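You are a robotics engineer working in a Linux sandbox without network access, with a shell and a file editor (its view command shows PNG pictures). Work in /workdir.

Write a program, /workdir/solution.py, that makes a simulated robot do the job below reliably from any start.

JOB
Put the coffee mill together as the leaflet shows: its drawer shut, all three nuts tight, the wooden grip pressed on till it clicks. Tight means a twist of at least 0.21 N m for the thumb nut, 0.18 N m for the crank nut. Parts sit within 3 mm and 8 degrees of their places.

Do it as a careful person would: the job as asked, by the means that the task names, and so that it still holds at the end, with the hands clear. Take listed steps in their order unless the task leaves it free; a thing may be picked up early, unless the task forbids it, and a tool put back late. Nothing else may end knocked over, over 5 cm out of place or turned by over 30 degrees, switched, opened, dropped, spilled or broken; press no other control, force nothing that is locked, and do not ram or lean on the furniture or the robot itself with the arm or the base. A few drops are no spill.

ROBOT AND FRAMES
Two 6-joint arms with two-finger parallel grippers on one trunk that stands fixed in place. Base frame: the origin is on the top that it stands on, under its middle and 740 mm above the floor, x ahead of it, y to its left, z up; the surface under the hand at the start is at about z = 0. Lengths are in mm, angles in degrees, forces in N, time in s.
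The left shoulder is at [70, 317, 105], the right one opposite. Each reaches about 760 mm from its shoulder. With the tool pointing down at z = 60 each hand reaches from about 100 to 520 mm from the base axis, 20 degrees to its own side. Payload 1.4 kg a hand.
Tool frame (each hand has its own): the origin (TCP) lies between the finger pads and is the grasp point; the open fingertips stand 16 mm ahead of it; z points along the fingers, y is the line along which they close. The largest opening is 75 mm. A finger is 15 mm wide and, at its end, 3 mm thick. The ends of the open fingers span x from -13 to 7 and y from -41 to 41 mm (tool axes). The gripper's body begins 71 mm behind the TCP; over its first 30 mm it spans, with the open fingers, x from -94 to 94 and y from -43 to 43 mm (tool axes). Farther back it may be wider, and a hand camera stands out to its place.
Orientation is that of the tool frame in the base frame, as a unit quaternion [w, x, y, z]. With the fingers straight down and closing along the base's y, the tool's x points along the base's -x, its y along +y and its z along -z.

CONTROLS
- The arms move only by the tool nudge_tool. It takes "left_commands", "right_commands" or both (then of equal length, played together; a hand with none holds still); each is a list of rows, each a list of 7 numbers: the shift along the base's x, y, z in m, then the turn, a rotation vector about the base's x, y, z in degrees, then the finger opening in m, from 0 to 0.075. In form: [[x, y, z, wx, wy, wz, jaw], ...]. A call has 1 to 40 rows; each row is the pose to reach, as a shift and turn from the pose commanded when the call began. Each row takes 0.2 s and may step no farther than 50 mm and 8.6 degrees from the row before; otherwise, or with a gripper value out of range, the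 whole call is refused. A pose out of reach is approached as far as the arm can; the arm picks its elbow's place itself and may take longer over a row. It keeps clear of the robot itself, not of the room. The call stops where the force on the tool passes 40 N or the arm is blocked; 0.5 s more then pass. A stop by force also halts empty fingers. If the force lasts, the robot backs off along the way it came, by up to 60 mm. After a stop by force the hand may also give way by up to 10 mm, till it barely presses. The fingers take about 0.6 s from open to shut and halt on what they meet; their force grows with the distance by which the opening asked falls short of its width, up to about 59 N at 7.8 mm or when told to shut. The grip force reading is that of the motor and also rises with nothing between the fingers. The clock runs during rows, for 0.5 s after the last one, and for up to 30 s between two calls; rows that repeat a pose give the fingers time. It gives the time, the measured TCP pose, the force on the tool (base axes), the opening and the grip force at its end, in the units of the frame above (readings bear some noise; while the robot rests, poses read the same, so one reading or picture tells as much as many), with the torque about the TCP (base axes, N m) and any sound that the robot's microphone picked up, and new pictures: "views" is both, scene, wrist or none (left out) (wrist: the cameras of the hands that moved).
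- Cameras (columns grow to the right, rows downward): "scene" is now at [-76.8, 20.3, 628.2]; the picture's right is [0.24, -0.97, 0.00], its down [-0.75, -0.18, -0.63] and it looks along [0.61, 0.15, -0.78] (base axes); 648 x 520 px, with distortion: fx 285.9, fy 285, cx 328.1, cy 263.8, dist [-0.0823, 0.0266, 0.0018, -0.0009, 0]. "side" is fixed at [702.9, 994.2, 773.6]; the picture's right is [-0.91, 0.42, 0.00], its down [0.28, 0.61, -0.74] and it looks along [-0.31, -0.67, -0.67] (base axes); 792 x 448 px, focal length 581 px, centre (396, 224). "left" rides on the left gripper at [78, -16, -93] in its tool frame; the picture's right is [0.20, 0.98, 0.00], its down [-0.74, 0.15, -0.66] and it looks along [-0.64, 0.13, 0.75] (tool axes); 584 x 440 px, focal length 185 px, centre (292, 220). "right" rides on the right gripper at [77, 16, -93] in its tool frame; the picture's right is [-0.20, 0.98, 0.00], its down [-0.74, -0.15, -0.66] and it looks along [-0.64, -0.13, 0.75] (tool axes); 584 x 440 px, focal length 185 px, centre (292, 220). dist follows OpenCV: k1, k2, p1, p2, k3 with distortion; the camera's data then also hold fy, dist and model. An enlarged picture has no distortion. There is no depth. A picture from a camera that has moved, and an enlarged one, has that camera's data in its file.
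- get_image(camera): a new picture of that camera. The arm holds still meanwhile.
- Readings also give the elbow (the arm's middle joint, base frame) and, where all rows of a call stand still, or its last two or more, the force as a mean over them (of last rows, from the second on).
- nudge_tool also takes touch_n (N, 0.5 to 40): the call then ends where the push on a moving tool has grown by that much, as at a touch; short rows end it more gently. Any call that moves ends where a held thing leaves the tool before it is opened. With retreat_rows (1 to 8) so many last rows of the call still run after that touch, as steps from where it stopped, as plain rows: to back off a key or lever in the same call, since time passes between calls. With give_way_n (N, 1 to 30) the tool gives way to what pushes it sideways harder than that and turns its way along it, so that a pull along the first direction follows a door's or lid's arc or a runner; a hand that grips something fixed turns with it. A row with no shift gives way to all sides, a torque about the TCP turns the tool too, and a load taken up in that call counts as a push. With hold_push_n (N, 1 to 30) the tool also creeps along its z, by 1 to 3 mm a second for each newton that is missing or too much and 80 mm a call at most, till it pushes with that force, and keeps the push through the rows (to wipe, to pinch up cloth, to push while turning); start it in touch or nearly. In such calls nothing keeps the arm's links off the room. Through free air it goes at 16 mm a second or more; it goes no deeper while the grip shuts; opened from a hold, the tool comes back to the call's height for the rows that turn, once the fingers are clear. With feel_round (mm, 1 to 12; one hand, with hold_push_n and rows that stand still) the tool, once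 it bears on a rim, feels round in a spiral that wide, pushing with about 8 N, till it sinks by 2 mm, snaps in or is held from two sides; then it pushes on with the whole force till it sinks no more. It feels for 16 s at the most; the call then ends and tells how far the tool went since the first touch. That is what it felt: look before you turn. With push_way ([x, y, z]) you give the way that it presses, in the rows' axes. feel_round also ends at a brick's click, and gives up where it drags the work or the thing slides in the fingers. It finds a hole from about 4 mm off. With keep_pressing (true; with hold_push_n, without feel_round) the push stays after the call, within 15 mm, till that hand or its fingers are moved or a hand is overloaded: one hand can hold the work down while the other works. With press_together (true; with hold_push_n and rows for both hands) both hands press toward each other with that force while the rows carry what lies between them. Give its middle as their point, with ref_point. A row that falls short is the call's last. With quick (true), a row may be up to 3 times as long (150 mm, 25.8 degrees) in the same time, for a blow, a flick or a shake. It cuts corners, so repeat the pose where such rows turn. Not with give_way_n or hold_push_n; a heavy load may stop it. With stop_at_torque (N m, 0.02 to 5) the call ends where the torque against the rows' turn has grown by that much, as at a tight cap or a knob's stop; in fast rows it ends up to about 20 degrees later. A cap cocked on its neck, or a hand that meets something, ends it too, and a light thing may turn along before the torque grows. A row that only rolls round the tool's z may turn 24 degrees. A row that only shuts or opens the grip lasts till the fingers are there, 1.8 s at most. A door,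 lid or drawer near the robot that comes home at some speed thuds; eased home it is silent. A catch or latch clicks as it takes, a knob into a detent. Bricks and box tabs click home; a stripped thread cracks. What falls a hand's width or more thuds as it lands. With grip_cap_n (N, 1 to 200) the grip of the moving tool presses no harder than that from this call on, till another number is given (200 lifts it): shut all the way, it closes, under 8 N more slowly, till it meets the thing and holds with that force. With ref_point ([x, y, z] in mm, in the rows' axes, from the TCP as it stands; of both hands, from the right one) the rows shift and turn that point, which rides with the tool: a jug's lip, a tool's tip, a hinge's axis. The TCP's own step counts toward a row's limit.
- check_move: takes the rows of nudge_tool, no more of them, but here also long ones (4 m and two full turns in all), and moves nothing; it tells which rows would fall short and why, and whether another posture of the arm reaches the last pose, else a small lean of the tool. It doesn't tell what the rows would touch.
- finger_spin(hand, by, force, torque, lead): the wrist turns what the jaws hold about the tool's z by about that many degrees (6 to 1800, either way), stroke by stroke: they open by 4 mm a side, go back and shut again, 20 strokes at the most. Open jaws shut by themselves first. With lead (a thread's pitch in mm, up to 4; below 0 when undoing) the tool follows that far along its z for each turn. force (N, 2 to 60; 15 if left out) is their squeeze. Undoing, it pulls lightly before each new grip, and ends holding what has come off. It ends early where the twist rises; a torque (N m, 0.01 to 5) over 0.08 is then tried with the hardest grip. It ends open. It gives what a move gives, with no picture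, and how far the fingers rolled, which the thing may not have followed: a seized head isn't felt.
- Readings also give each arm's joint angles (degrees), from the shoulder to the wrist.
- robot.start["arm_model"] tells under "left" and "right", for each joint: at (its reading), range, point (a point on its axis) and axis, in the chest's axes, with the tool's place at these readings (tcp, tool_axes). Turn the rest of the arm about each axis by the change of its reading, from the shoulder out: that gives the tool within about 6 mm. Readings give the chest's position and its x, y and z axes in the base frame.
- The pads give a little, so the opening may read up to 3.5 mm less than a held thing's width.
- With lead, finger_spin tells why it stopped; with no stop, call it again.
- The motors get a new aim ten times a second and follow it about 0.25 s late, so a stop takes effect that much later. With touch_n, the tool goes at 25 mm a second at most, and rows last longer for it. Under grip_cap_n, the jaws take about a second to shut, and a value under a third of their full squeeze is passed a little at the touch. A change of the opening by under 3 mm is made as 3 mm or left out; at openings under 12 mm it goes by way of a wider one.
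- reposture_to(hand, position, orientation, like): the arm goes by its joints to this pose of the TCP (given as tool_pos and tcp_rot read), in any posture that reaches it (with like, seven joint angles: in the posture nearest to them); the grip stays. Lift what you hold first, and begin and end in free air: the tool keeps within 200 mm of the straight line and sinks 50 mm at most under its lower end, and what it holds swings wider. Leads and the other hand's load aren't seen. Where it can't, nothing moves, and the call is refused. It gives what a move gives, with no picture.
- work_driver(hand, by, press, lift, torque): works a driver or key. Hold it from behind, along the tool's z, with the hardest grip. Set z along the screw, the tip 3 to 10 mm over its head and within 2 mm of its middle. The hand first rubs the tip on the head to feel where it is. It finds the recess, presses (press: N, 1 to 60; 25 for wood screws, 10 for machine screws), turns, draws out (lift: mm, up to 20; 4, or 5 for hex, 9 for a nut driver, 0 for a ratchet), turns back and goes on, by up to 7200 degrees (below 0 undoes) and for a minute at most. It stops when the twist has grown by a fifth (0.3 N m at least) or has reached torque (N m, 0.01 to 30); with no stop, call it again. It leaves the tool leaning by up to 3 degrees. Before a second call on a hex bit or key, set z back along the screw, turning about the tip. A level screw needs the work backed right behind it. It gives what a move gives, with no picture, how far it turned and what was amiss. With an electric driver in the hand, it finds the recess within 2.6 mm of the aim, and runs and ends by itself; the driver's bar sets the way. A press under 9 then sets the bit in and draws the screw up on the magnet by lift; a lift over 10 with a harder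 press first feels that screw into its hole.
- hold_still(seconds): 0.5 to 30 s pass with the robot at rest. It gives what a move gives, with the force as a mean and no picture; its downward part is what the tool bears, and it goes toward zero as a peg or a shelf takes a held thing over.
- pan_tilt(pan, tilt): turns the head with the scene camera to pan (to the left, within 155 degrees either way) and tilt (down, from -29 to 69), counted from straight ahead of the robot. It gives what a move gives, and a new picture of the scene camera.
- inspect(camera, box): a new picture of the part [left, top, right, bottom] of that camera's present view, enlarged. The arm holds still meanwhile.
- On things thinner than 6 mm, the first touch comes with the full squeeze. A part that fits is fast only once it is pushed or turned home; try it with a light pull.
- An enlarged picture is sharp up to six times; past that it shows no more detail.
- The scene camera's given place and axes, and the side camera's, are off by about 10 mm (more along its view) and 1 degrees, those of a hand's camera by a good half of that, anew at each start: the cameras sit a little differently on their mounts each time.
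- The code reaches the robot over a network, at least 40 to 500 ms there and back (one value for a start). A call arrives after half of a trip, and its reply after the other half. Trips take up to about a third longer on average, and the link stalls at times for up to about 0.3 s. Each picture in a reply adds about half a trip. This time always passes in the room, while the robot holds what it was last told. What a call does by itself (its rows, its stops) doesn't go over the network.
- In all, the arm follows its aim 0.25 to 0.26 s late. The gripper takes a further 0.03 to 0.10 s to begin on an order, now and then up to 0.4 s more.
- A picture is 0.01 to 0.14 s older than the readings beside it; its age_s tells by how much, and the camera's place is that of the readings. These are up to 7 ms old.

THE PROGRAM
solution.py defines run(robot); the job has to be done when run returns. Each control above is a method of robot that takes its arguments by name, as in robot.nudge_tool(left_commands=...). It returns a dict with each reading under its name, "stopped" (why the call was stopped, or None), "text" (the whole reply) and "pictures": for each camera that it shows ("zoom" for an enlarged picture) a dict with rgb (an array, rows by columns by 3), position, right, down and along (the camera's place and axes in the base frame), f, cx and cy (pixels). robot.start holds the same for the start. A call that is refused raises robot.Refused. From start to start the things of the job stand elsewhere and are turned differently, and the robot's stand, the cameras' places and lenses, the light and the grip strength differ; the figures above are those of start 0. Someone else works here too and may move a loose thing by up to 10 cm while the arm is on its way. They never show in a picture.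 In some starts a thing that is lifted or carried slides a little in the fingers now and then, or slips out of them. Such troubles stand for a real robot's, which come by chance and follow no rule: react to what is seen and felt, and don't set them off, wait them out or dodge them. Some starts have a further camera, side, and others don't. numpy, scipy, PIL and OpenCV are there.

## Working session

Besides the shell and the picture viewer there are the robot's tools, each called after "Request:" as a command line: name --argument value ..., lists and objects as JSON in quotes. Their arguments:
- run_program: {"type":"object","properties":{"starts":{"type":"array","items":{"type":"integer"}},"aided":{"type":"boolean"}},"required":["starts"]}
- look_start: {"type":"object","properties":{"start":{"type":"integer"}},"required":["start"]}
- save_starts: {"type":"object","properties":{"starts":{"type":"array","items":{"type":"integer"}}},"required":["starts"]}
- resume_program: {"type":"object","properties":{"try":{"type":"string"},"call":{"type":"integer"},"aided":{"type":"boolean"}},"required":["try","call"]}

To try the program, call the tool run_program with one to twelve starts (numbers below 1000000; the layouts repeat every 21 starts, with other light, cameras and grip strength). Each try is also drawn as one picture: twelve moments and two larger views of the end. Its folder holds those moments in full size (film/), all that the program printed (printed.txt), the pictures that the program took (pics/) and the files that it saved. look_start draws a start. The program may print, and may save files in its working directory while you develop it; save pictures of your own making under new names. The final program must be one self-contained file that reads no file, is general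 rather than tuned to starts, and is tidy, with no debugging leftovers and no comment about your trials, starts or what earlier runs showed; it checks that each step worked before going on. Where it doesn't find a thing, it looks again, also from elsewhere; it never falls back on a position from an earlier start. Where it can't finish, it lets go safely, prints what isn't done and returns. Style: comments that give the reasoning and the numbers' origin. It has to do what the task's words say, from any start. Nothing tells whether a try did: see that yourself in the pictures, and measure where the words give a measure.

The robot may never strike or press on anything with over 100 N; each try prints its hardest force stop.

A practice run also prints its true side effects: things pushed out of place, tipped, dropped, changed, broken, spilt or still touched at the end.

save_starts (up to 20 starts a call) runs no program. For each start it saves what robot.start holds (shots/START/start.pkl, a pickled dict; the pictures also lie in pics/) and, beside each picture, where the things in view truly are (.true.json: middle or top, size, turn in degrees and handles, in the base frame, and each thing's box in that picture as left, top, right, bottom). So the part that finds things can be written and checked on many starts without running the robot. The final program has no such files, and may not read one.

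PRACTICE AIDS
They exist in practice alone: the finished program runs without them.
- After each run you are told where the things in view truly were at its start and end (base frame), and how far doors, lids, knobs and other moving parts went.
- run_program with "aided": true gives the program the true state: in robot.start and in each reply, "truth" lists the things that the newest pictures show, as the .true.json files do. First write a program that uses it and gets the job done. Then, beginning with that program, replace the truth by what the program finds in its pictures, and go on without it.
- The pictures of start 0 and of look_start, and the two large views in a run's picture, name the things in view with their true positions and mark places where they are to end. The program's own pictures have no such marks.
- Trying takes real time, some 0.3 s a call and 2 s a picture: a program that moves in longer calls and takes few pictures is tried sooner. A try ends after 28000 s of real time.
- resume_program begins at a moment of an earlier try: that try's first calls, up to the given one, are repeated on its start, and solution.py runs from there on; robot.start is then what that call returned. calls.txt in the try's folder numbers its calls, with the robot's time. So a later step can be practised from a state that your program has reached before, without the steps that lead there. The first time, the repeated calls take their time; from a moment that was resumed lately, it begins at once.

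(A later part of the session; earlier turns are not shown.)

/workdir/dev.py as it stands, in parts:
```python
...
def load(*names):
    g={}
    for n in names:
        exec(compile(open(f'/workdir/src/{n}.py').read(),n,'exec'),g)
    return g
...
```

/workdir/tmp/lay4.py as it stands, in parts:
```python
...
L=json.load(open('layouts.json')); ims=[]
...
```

```bash
cd /workdir && cat tmp/e9.py tmp/e10.py; cat tmp/lay4.py; python3 -c "
import json;L=json.load(open('layouts.json'));print(L['0'][:3]);print([x['name'] for x in L['0']]); print([ (k,[x for x in v if 'leaf' in x['name']]) for k,v in L.items()][:3])"; ls shots/0 shots/0/pics
```

```text
def run(robot):
    b=restore(robot,'/workdir/runs/024_start13/state_tight.pkl'); a=b.arms['left']; h=b.arms['right']; B=b.bearings
    sp=b.the(SPINDLE); t=b.the(CRANK_NUT); cr=b.the(CRANK); P=B.case()@pose((0,0,196))
    T,c,span=b.extra['T'],b.extra['c'],b.extra['span']; w=26.8; z0=208; z=208
    def stroke(k,span,z,n=10,grip=3):
        Tk=shifted(T,(z-z0)*Z); arc=[a.command_for(turned(Tk,-s*Z,c)) for s in span*(0.5-0.5*np.cos(np.linspace(0,np.pi,n+1)))]
        back=[between(a.aim,arc[-1],1)]*2
        a.play(back+arc[-2::-1]+[arc[0]]*3+arc[1:],[w+9]*(n+3)+[w-grip]*(n+2),quick=True)
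        lag=rotvec(a.aim@inv(a.read)); nt=nut_truth(b,P)
        log(k,'#%d'%b.robot.calls,'t %.0f'%b.robot.clock,'lag',a.aim[:3,3]-a.read[:3,3],lag,'M',b.robot.last['left_torque'],'gap',a.gap,b.robot.last['left_grasp_force'],nt,[(TRUTH[x]['yaw'],TRUTH[x]['tilt']) for x in ('crank arm','steel spindle')],'H',h.aim[:3,3]-h.read[:3,3],h.force)
        return lag,nt[0][0][2]
    for k in range(4):
        stroke(k,span,z)
        if -110<wrap(TRUTH['crank arm']['yaw'])<0: break
    cr.seat=flat(0,0,TRUTH['crank arm']['yaw']-yaw_of(B.case()),178)
    # calibrate helper on the case + hopper
    mesh=CASE.mesh+HOPPER.mesh.at(b.the(HOPPER).seat)+COVER.mesh.at(b.the(COVER).seat)
    target=apply(B.case(),(0,0,100)); hd=heading(target-ARM_FOOT['right'])
    for az,el,dist in [(hd,35,400),(hd+20,30,360),(hd-25,35,380),(hd,45,330)]:
        E=eye_pose('right',B,b.room(h),target,az,el,dist)
        if E is None: log('no eye'); continue
        b.travel(h,E); v=b.look('right',apply(B.case(),mesh.points),b.spare('right',b.the(CASE)))
        f=B.learn(v,mesh,B.case,least=0.3); log('learn',f and (f.cover,f.count,f.strain,f.step))
    pin=cr.T@pose((70,0,0)); best=None; room=b.room(h,skip=[cr])
    for lean in (50,60,70,80,90):
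        g=Grasp(8,13,10,lean)
        for f in range(0,360,10):
            G=pin@pose(R=rz(f))@g.tool; s=b.rate(room,[G,shifted(G,-30*G[:3,2])],30)
            if s is not None and (best is None or s>best[0]): best=(s,lean,f,G)
    log(best[:3]); G=best[3]
    b.travel(h,shifted(G,-35*G[:3,2]),36)
    v=b.look('right',apply(cr.T,CRANK.mesh.points),20)
    prior=B.doubt(v,cr.placed,cr.middle)+spread(1.5,(2,2,5))
    f=locate(v,CRANK.mesh,cr.T,prior,cr.middle,b.others_than(cr,near=cr.middle),tries=4,restarts=6); log('crank',f.cover,f.count,f.step)
    if f.cover>0.35: G=shifted(G,apply(f.T,(70,0,18))-apply(cr.T,(70,0,18)))
    h.line(G,speed=40,rest=1); b.settle(h,G,1,2); b.look('right',apply(pin,(0,0,18)),40); h.grip(0); log('helper gap',h.gap,h.aim[:3,3]-h.read[:3,3],h.force); b.look('right',apply(pin,(0,0,18)),40)
    dump(b,'held')
    for k in range(30):
        lag,z=stroke(k,span,z,8)
        if lag[2]<-0.8 and z<203: break
    b.look('left',apply(P,(0,0,5)),30); b.extra['z']=z; dump(b,'snug')
    for k,g in enumerate((5,27)):
        Tk=shifted(T,(z-z0)*Z); A=turned(Tk,-10*Z,c)
        a.grip(w+9); a.line(turned(Tk,-span/2*Z,c),A,speed=200,rest=1); a.grip(w-g)
        for s in range(20,80,6):
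            a.line(turned(Tk,-s*Z,c),rest=1); lag=rotvec(a.aim@inv(a.read))
            log(s,'lag',a.aim[:3,3]-a.read[:3,3],lag,'M',b.robot.last['left_torque'],a.gap,nut_truth(b,P),TRUTH['crank arm']['yaw'],TRUTH['mill case']['yaw'],'H',h.aim[:3,3]-h.read[:3,3],h.force)
            if lag[2]<-1.7: break
    a.grip(w+12); a.line(shifted(a.aimed,40*Z)); h.grip(36); h.line(shifted(h.aimed,-40*h.T[:3,2]))
    t.seat,t.holder,a.held=pose((0,0,191.6)),None,None; log(nut_truth(b,P),TRUTH['crank arm']); cr.seat=flat(0,0,TRUTH['crank arm']['yaw']-yaw_of(B.case()),178); dump(b,'nutdone')
def run(robot):
    b=restore(robot,'/workdir/runs/025_start13/state_snug.pkl'); a=b.arms['left']; h=b.arms['right']; B=b.bearings
    t=b.the(CRANK_NUT); cr=b.the(CRANK); P=B.case()@pose((0,0,196))
    T,c,span=b.extra['T'],b.extra['c'],b.extra['span']; w=26.8; z0=208; z=b.extra['z']
    h.trim(); h.line(shifted(h.aimed,1.5*Z)); last=None
    for k,g in enumerate((27,27,27,27)):
        Tk=shifted(T,(z-z0)*Z); A=turned(Tk,-10*Z,c)
        a.grip(w+9); a.line(turned(Tk,-span/2*Z,c),A,speed=200,rest=1); a.grip(w-g); stuck=0
        for s in range(20,101,10):
            a.line(turned(Tk,-s*Z,c),rest=3); lag=rotvec(a.aim@inv(a.read)); M=b.robot.last['left_torque']; nt=nut_truth(b,P)
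            log(s,'lag',a.aim[:3,3]-a.read[:3,3],lag,'dq',solve_arm('left',a.aim)-a.q,'F',a.force,'M',M,nt[0][1],nt[0][3],TRUTH['crank arm']['yaw'],'H',h.aim[:3,3]-h.read[:3,3],h.force)
            stuck+=last is not None and abs(wrap(nt[0][1]-last))<3; last=nt[0][1]
            if stuck>=3: break
        if stuck>=3: break
    a.grip(w+12); a.line(shifted(a.aimed,40*Z)); h.grip(36); h.line(shifted(h.aimed,-40*h.T[:3,2]))
    t.seat,t.holder,a.held=pose((0,0,191.6)),None,None; log(nut_truth(b,P),TRUTH['crank arm']); cr.seat=flat(0,0,TRUTH['crank arm']['yaw']-yaw_of(B.case()),178); dump(b,'nutdone')
from dev import *
g=load('a_geom'); globals().update(g)
L=json.load(open('layouts.json')); ims=[]
s=0.28
def P(p): return (int(215-p[1]*s+50),int(265-p[0]*s))
ab={'outer burr':'B','steel spindle':'S','thrust washer':'w','cone burr':'c','spindle sleeve':'s','red hopper':'H','hopper cover':'C','notched grind ring':'g','lock ring':'l','crank arm':'K','thumb nut':'t','crank nut':'n','wooden crank grip':'G','grounds drawer':'D'}
for k in range(20):
    im=np.full((300,400,3),255,np.uint8)
    for sd in SIDES:
        cv2.circle(im,P(ARM_FOOT[sd]),12,(0,0,0),-1)
        for r in (450,600): cv2.circle(im,P(ARM_FOOT[sd]),int(r*s),(200,200,200),1)
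    for t in L[str(k)]:
        T=flat(*t['centre'][:2],t['yaw']); a,b=t['size'][0]/2,t['size'][1]/2
        if t['name']=='steel spindle': a=b=30
        pts=np.array([P(apply(T,(x,y,0))) for x,y in((a,b),(-a,b),(-a,-b),(a,-b))])
        cv2.polylines(im,[pts],True,(200,0,0) if t['name']=='mill case' else (0,0,200),1)
        if t['name']=='mill case': cv2.line(im,P(t['centre']),P(apply(T,(0,-200,0))),(200,0,0),2)
        else: cv2.putText(im,ab[t['name']],P(t['centre']),0,0.4,(0,100,0),1)
    cv2.putText(im,str(k),(5,20),0,0.7,(0,0,0),2); cv2.rectangle(im,(0,0),(399,299),(0,0,0),1); ims.append(im)
grid(ims,4)
[{'name': 'mill case', 'centre': [239.0, 362.0, 55.0], 'size': [156.0, 144.0, 109.0], 'yaw': 117.0, 'tilt': 0, 'foot_top_z': [0.0, 109.0], 'box': [0, 104, 221, 268]}, {'name': 'grounds drawer', 'centre': [466.0, 395.0, 22.0], 'size': [70.0, 125.0, 44.0], 'yaw': 44.0, 'tilt': 0, 'foot_top_z': [0.0, 44.0]}, {'name': 'outer burr', 'centre': [359.0, 520.0, 11.0], 'size': [42.0, 36.0, 21.0], 'yaw': 119.0, 'tilt': 0, 'foot_top_z': [0.0, 21.0], 'box': [243, 246, 265, 269]}]
['mill case', 'grounds drawer', 'outer burr', 'steel spindle', 'thrust washer', 'cone burr', 'spindle sleeve', 'red hopper', 'hopper cover', 'notched grind ring', 'lock ring', 'crank arm', 'thumb nut', 'thumb nut', 'crank nut', 'wooden crank grip']
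[('0', []), ('1', []), ('2', [])]
shots/0:
pics
start.pkl

shots/0/pics:
000_left.json
000_left.png
000_left.true.json
000_right.json
000_right.png
000_right.true.json
000_scene.json
000_scene.png
000_scene.true.json
000_side.json
000_side.png
000_side.true.json
```

View /workdir/start0/pics/000_side.png

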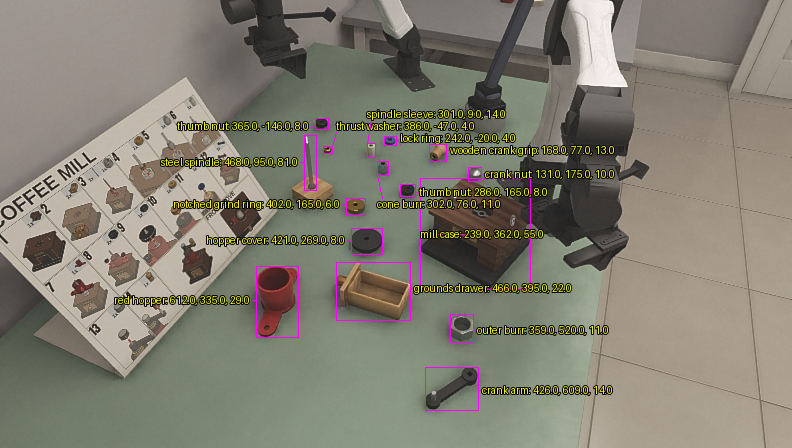

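```bash
cd /workdir && cat tmp/e7.py tmp/e8.py; ls runs; grep -h "" runs/025_start13/log.txt | cut -c1-330 | tail -32
```

```text
def run(robot):
    b=restore(robot,'/workdir/runs/023_start13/state_crank.pkl'); a=b.arms['left']; B=b.bearings
    sp=b.the(SPINDLE); t=b.the(CRANK_NUT)
    b.robot.get_image(camera='scene')
    old=b.sight_loose
    def sl(thing,name):
        f=old(thing,name)
        return f if f else Fit(shifted(true_pose('crank nut'),vec(0,0,0)))
    b.sight_loose=sl
    g=Grasp(27.4,4,10,40); P=B.case()@pose((0,0,196)); sp.kind=Kind('x',SPINDLE.mesh,[post(3,0,125)]); th,span=arc_of(b,a,t,g,P,35); log(th,span)
    g,turn,seat=plan(b,a,t,[g],[flat(0,0,th-span/2,196)],[(0,0,0),(0,0,22)]); sp.kind=SPINDLE
    b.take_thing(a,t,g,turn); log(inv(g.tool)[:3,3],a.hold[:3,3],rotvec(a.hold@g.tool),a.gap)
    b.travel(a,B.case()@seat@pose((0,0,22))@inv(a.hold)); b.sight_held(a); b.look('left',apply(P,(0,0,10)),30); dump(b,'nuthover')
    T=B.case()@seat@inv(a.hold); A=b.feel_in(a,shifted(T,10*Z),1.5); log(nut_truth(b,P))
    for h in (5,7,9,11,13,15):
        ok=b.sink(a,shifted(A,-h*Z)); log(nut_truth(b,P))
        if not ok: break
    b.look('left',apply(P,(0,0,5)),30); dump(b,'on'); c=apply(a.T@a.hold,(0,0,0)); w=a.gap
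    T=turned(shifted(a.T,-0.7*Z),span/2*Z,c); z0=nut_truth(b,P)[0][0][2]; z=z0; b.extra=dict(T=T,c=c,span=span)
    for k in range(26):
        n=10 if k<4 else 7
        Tk=shifted(T,(z-z0)*Z); arc=[a.command_for(turned(Tk,-s*Z,c)) for s in span*(0.5-0.5*np.cos(np.linspace(0,np.pi,n+1)))]
        if k==0: a.play(arc[6:],w-3,quick=True)
        else: a.play([arc[-1]]*2+arc[-2::-1]+[arc[0]]*3+arc[1:],[w+9]*(n+3)+[w-3]*(n+2),quick=True)
        lag=rotvec(a.aim@inv(a.read)); nt=nut_truth(b,P)
        log(k,'#%d'%b.robot.calls,'t %.0f'%b.robot.clock,'lag',a.aim[:3,3]-a.read[:3,3],lag,'M',b.robot.last['left_torque'],'gap',a.gap,b.robot.last['left_grasp_force'],nt,[(TRUTH[x]['yaw'],TRUTH[x]['tilt']) for x in ('crank arm','steel spindle')]); z=nt[0][0][2]
        if abs(wrap(TRUTH['crank arm']['yaw']-yaw_of(b.the(CRANK).T)))>50 or lag[2]<-0.8 and k>3: break
    b.look('left',apply(P,(0,0,5)),30); dump(b,'tight')
def run(robot):
    r0=robot; robot=Spy(robot); b=Hands(robot); rng=np.random.default_rng(int(abs(robot.start['head pan, tilt'][0])*10)); out=[]
    for side in SIDES: b.travel(b.arms[side],shifted(b.arms[side].T,10*Z)); b.travel(b.arms[side],park(side))
    for side in SIDES:
        a=b.arms[side]; room=b.room(a); q0=solve_arm(side,a.aim); n=0
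        while n<130:
            q=rng.uniform(JOINT_LOW,JOINT_HIGH)
            if room.at_joints(q,75)<5 or not room.free_run(q0,q,75,None,3): continue
            Q=[q0+(q-q0)*s for s in np.linspace(0,1,21)[1:]]; P=[forward(side,x) for x in Q]
            if apart(P[-1],a.aim)[1]>170: continue
            rows=[[float(v) for v in (*(A[:3,3]-a.aim[:3,3])/1000,*rotvec(A@inv(a.aim)),0.075)] for A in P]
            try: r=r0.check_move(**{side+'_commands':rows})
            except robot.Refused as e: continue
            out.append((side,np.array(Q),r['text'])); n+=1
    pickle.dump(out,open('probe.pkl','wb')); print(robot.start['arm_model']['left'] and [j['range'] for j in robot.start['arm_model']['left']['joints']])
002_start7
003_start7
004_start10
004_start13
004_start3
004_start9
005_start7
006_start9
007_start9
008_start13
008_start24
008_start31
008_start9
009_start13
010_start13
011_start13
012_start13
013_start13
014_start13
015_start13
016_start13
017_start13
018_start13
019_start13
020_start13
021_start13
022_start13
023_start13
024_start13
025_start13
026_start13
027_start21
027_start22
027_start23
027_start24
027_start25
027_start26
027_start27
027_start28
027_start29
027_start30
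027_start31
028_start38
029_start32
029_start35
029_start36
029_start40
029_start42
029_start45
030_start32
030_start35
030_start36
030_start40
030_start42
030_start45
8 #504 t 694 lag [-0.6  -0.33  0.36] [-0.02 -0.1  -0.65] M [0.04, -0.02, 0.05] gap 27.3 21.3 [([355.0, 282.0, 205.0], -18.0, 0, [195.0, 215.0])] [(-76.0, 5), (13.0, 0)] H [ 0.31  0.2  -1.33] [-0.6 -0.8  1.5]
9 #506 t 700 lag [-0.5  -0.13 -0.14] [ 0.12 -0.26 -0.53] M [-0.09, 0.19, 0.08] gap 26.8 20.8 [([355.0, 282.0, 205.0], -128.0, 0, [194.0, 215.0])] [(-76.0, 5), (13.0, 0)] H [ 0.31  0.1  -1.43] [-0.2  0.1  0.4]
10 #508 t 705 lag [-0.2  -1.03  0.46] [ 0.05  0.02 -0.42] M [0.02, 0.03, 0.06] gap 27.3 26.0 [([354.0, 283.0, 204.0], 123.0, 0, [194.0, 214.0])] [(-76.0, 5), (13.0, 0)] H [ 0.31  0.1  -1.43] [-0.9 -0.2  0.3]
11 #510 t 710 lag [-0.2  -1.53 -0.73] [ 0.33 -0.04 -0.37] M [0.03, 0.02, 0.07] gap 26.8 19.8 [([355.0, 283.0, 204.0], 16.0, 0, [194.0, 214.0])] [(-76.0, 5), (13.0, 0)] H [ 0.21  0.1  -1.43] [-0.9  0.2  0.1]
12 #512 t 716 lag [-0.5  -0.63 -0.33] [-0.16 -0.16 -0.53] M [0.05, 0.01, 0.08] gap 27.0 21.0 [([355.0, 283.0, 204.0], -93.0, 0, [193.0, 214.0])] [(-76.0, 5), (13.0, 0)] H [ 0.31  0.1  -1.33] [-0.6 -0.1  0.6]
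13 #514 t 721 lag [-0.5  -1.13  0.27] [ 0.03 -0.2  -0.4 ] M [0.11, -0.02, 0.07] gap 27.3 25.4 [([355.0, 283.0, 203.0], 158.0, 0, [193.0, 213.0])] [(-76.0, 4), (13.0, 0)] H [ 0.41  0.1  -1.33] [-0.7 -1.2  0.5]
14 #516 t 726 lag [-0.31 -0.93 -0.93] [ 0.2  -0.06 -0.56] M [0.14, 0.05, 0.08] gap 26.5 21.1 [([354.0, 283.0, 203.0], 49.0, 0, [193.0, 213.0])] [(-77.0, 4), (12.0, 0)] H [ 0.71 -0.1  -1.53] [ 0.3 -1.4  0.5]
15 #518 t 732 lag [-0.41 -1.33 -0.53] [ 0.13 -0.22 -0.66] M [0.02, 0.04, 0.12] gap 27.3 19.9 [([354.0, 282.0, 203.0], -59.0, 0, [193.0, 213.0])] [(-77.0, 3), (12.0, 0)] H [ 0.51 -0.4  -1.93] [0.2 0.4 0.4]
16 #520 t 738 lag [ 0.39 -1.53 -0.03] [-0.26 -0.28 -0.52] M [0.07, -0.05, 0.05] gap 26.8 18.9 [([354.0, 283.0, 202.0], -161.0, 0, [192.0, 212.0])] [(-77.0, 2), (11.0, 0)] H [ 0.61 -0.5  -2.33] [-0.6 -1.2  1.5]
17 #522 t 743 lag [-0.51 -1.03 -0.83] [ 0.27  0.03 -0.34] M [0.08, -0.02, 0.12] gap 27.0 25.9 [([354.0, 283.0, 202.0], 89.0, 0, [192.0, 212.0])] [(-78.0, 1), (11.0, 0)] H [ 1.01 -0.3  -3.03] [-0.2 -0.6  1.5]
18 #524 t 748 lag [-0.01 -1.13  0.27] [ 0.09 -0.24 -0.9 ] M [-0.03, -0.01, 0.06] gap 27.0 25.5 [([354.0, 283.0, 202.0], -14.0, 0, [192.0, 212.0])] [(-78.0, 1), (10.0, 0)] H [ 1.01 -0.3  -3.33] [-0.6 -0.1  0.7]
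STATE snug call 526 clock 750.0
20 lag [-0.21 -1.29 -0.57] [-0.78  0.38 -0.54] M [0.06, -0.03, 0.13] 27.3 [([354.0, 282.0, 202.0], -22.0, 0, [192.0, 212.0])] -77.0 -135.0 H [ 0.91 -0.3  -3.53] [0.5 0.1 1.5]
26 lag [ 0.08 -1.15 -0.56] [-0.59  0.15 -0.85] M [0.05, 0.01, 0.15] 27.3 [([354.0, 283.0, 202.0], -28.0, 0, [192.0, 212.0])] -77.0 -135.0 H [ 1.01 -0.3  -3.53] [-0.3 -0.9  2. ]
32 lag [ 0.13 -1.45 -0.34] [-0.61  0.28 -0.71] M [0.05, 0.05, 0.12] 27.3 [([354.0, 283.0, 202.0], -34.0, 0, [192.0, 212.0])] -78.0 -135.0 H [ 1.01 -0.6  -3.53] [-0.5 -0.4  1.3]
38 lag [-0.14 -1.8  -0.22] [-0.52  0.31 -0.79] M [-0.01, 0.07, 0.13] 27.0 [([354.0, 283.0, 202.0], -40.0, 0, [192.0, 212.0])] -78.0 -135.0 H [ 1.01 -0.6  -3.53] [-0.1 -1.   0.6]
44 lag [-0.23 -2.01 -0.08] [-0.38  0.25 -0.77] M [0.05, -0.09, 0.08] 27.0 [([354.0, 283.0, 202.0], -45.0, 0, [192.0, 212.0])] -78.0 -135.0 H [ 1.11 -0.7  -3.63] [-0.6  0.2  2.3]
50 lag [-0.16 -1.58 -0.14] [-0.41  0.29 -1.  ] M [0.0, 0.08, 0.13] 27.0 [([354.0, 283.0, 202.0], -50.0, 0, [192.0, 212.0])] -78.0 -135.0 H [ 1.11 -0.7  -3.63] [-0.3 -1.1  1.4]
56 lag [ 0.17 -1.13 -0.2 ] [-0.25  0.28 -1.05] M [0.0, 0.1, 0.11] 27.0 [([354.0, 283.0, 202.0], -56.0, 0, [192.0, 212.0])] -78.0 -135.0 H [ 1.11 -0.7  -3.63] [ 0.2 -0.7  2.4]
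62 lag [-0.33 -1.58 -0.15] [-0.14  0.09 -0.99] M [0.04, -0.09, 0.11] 27.0 [([354.0, 283.0, 202.0], -62.0, 0, [192.0, 212.0])] -78.0 -135.0 H [ 1.11 -0.7  -3.63] [-0.7 -0.5  0.3]
68 lag [-0.28 -1.53  0.01] [-0.06  0.25 -1.  ] M [0.0, 0.08, 0.14] 27.0 [([354.0, 283.0, 202.0], -68.0, 0, [192.0, 212.0])] -78.0 -135.0 H [ 1.21 -0.8  -3.73] [-1.3 -0.3  1. ]
74 lag [-0.28 -1.62 -0.14] [ 0.03  0.12 -0.97] M [0.09, -0.05, 0.14] 27.0 [([355.0, 283.0, 202.0], -73.0, 0, [192.0, 212.0])] -79.0 -135.0 H [ 1.21 -0.8  -3.73] [-1.5 -0.8  1.9]
20 lag [ 0.49 -1.29 -0.47] [-0.72  0.35 -0.8 ] M [0.08, -0.05, 0.11] 27.0 [([354.0, 283.0, 202.0], -82.0, 0, [192.0, 212.0])] -78.0 -135.0 H [ 1.21 -0.8  -3.73] [-0.2 -0.3  2. ]
26 lag [ 0.28 -1.65 -0.26] [-0.75  0.36 -1.06] M [0.0, -0.05, 0.09] 27.0 [([355.0, 283.0, 202.0], -87.0, 0, [192.0, 212.0])] -79.0 -135.0 H [ 1.11 -0.8  -3.73] [-1.  -0.6  1.3]
32 lag [ 0.33 -1.55 -0.24] [-0.69  0.51 -1.24] M [0.02, 0.06, 0.13] 27.0 [([355.0, 283.0, 202.0], -93.0, 0, [192.0, 212.0])] -79.0 -135.0 H [ 1.21 -0.8  -3.73] [-0.7 -0.4  1. ]
38 lag [ 0.06 -1.3  -0.12] [-0.43  0.26 -1.31] M [-0.07, -0.13, 0.14] 27.0 [([355.0, 284.0, 202.0], -99.0, 0, [192.0, 212.0])] -79.0 -135.0 H [ 1.21 -0.8  -3.83] [-1.7 -1.9  1.3]
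44 lag [-0.13 -1.91  0.02] [-0.26  0.08 -1.25] M [0.0, -0.02, 0.16] 27.0 [([355.0, 284.0, 202.0], -105.0, 1, [191.0, 212.0])] -79.0 -135.0 H [ 1.31 -0.8  -3.83] [-1.5 -0.7  1.2]
50 lag [-0.26 -1.58 -0.04] [-0.23  0.21 -1.05] M [-0.1, -0.22, 0.08] 27.0 [([356.0, 284.0, 202.0], -111.0, 1, [191.0, 212.0])] -80.0 -135.0 H [ 1.41 -0.9  -3.93] [-0.2 -1.   0.1]
56 lag [-0.53 -1.63 -0.3 ] [-0.06  0.2  -1.64] M [-0.08, -0.03, 0.17] 27.0 [([356.0, 284.0, 202.0], -116.0, 1, [191.0, 212.0])] -80.0 -135.0 H [ 1.41 -0.9  -3.93] [-0.1 -1.   1.1]
62 lag [-0.73 -1.28 -0.15] [-0.07  0.2  -1.72] M [-0.17, -0.13, 0.17] 26.8 [([356.0, 284.0, 202.0], -121.0, 1, [191.0, 212.0])] -80.0 -135.0 H [ 1.41 -0.9  -3.93] [-1.5 -1.1  1.5]
[([354.0, 281.0, 202.0], -121.0, 1, [191.0, 212.0])] {'name': 'crank arm', 'centre': [361.0, 247.0, 191.0], 'size': [93.0, 24.0, 28.0], 'yaw': -80.0, 'tilt': 1, 'foot_top_z': [176.0, 206.0]}
STATE nutdone call 574 clock 803.5
```

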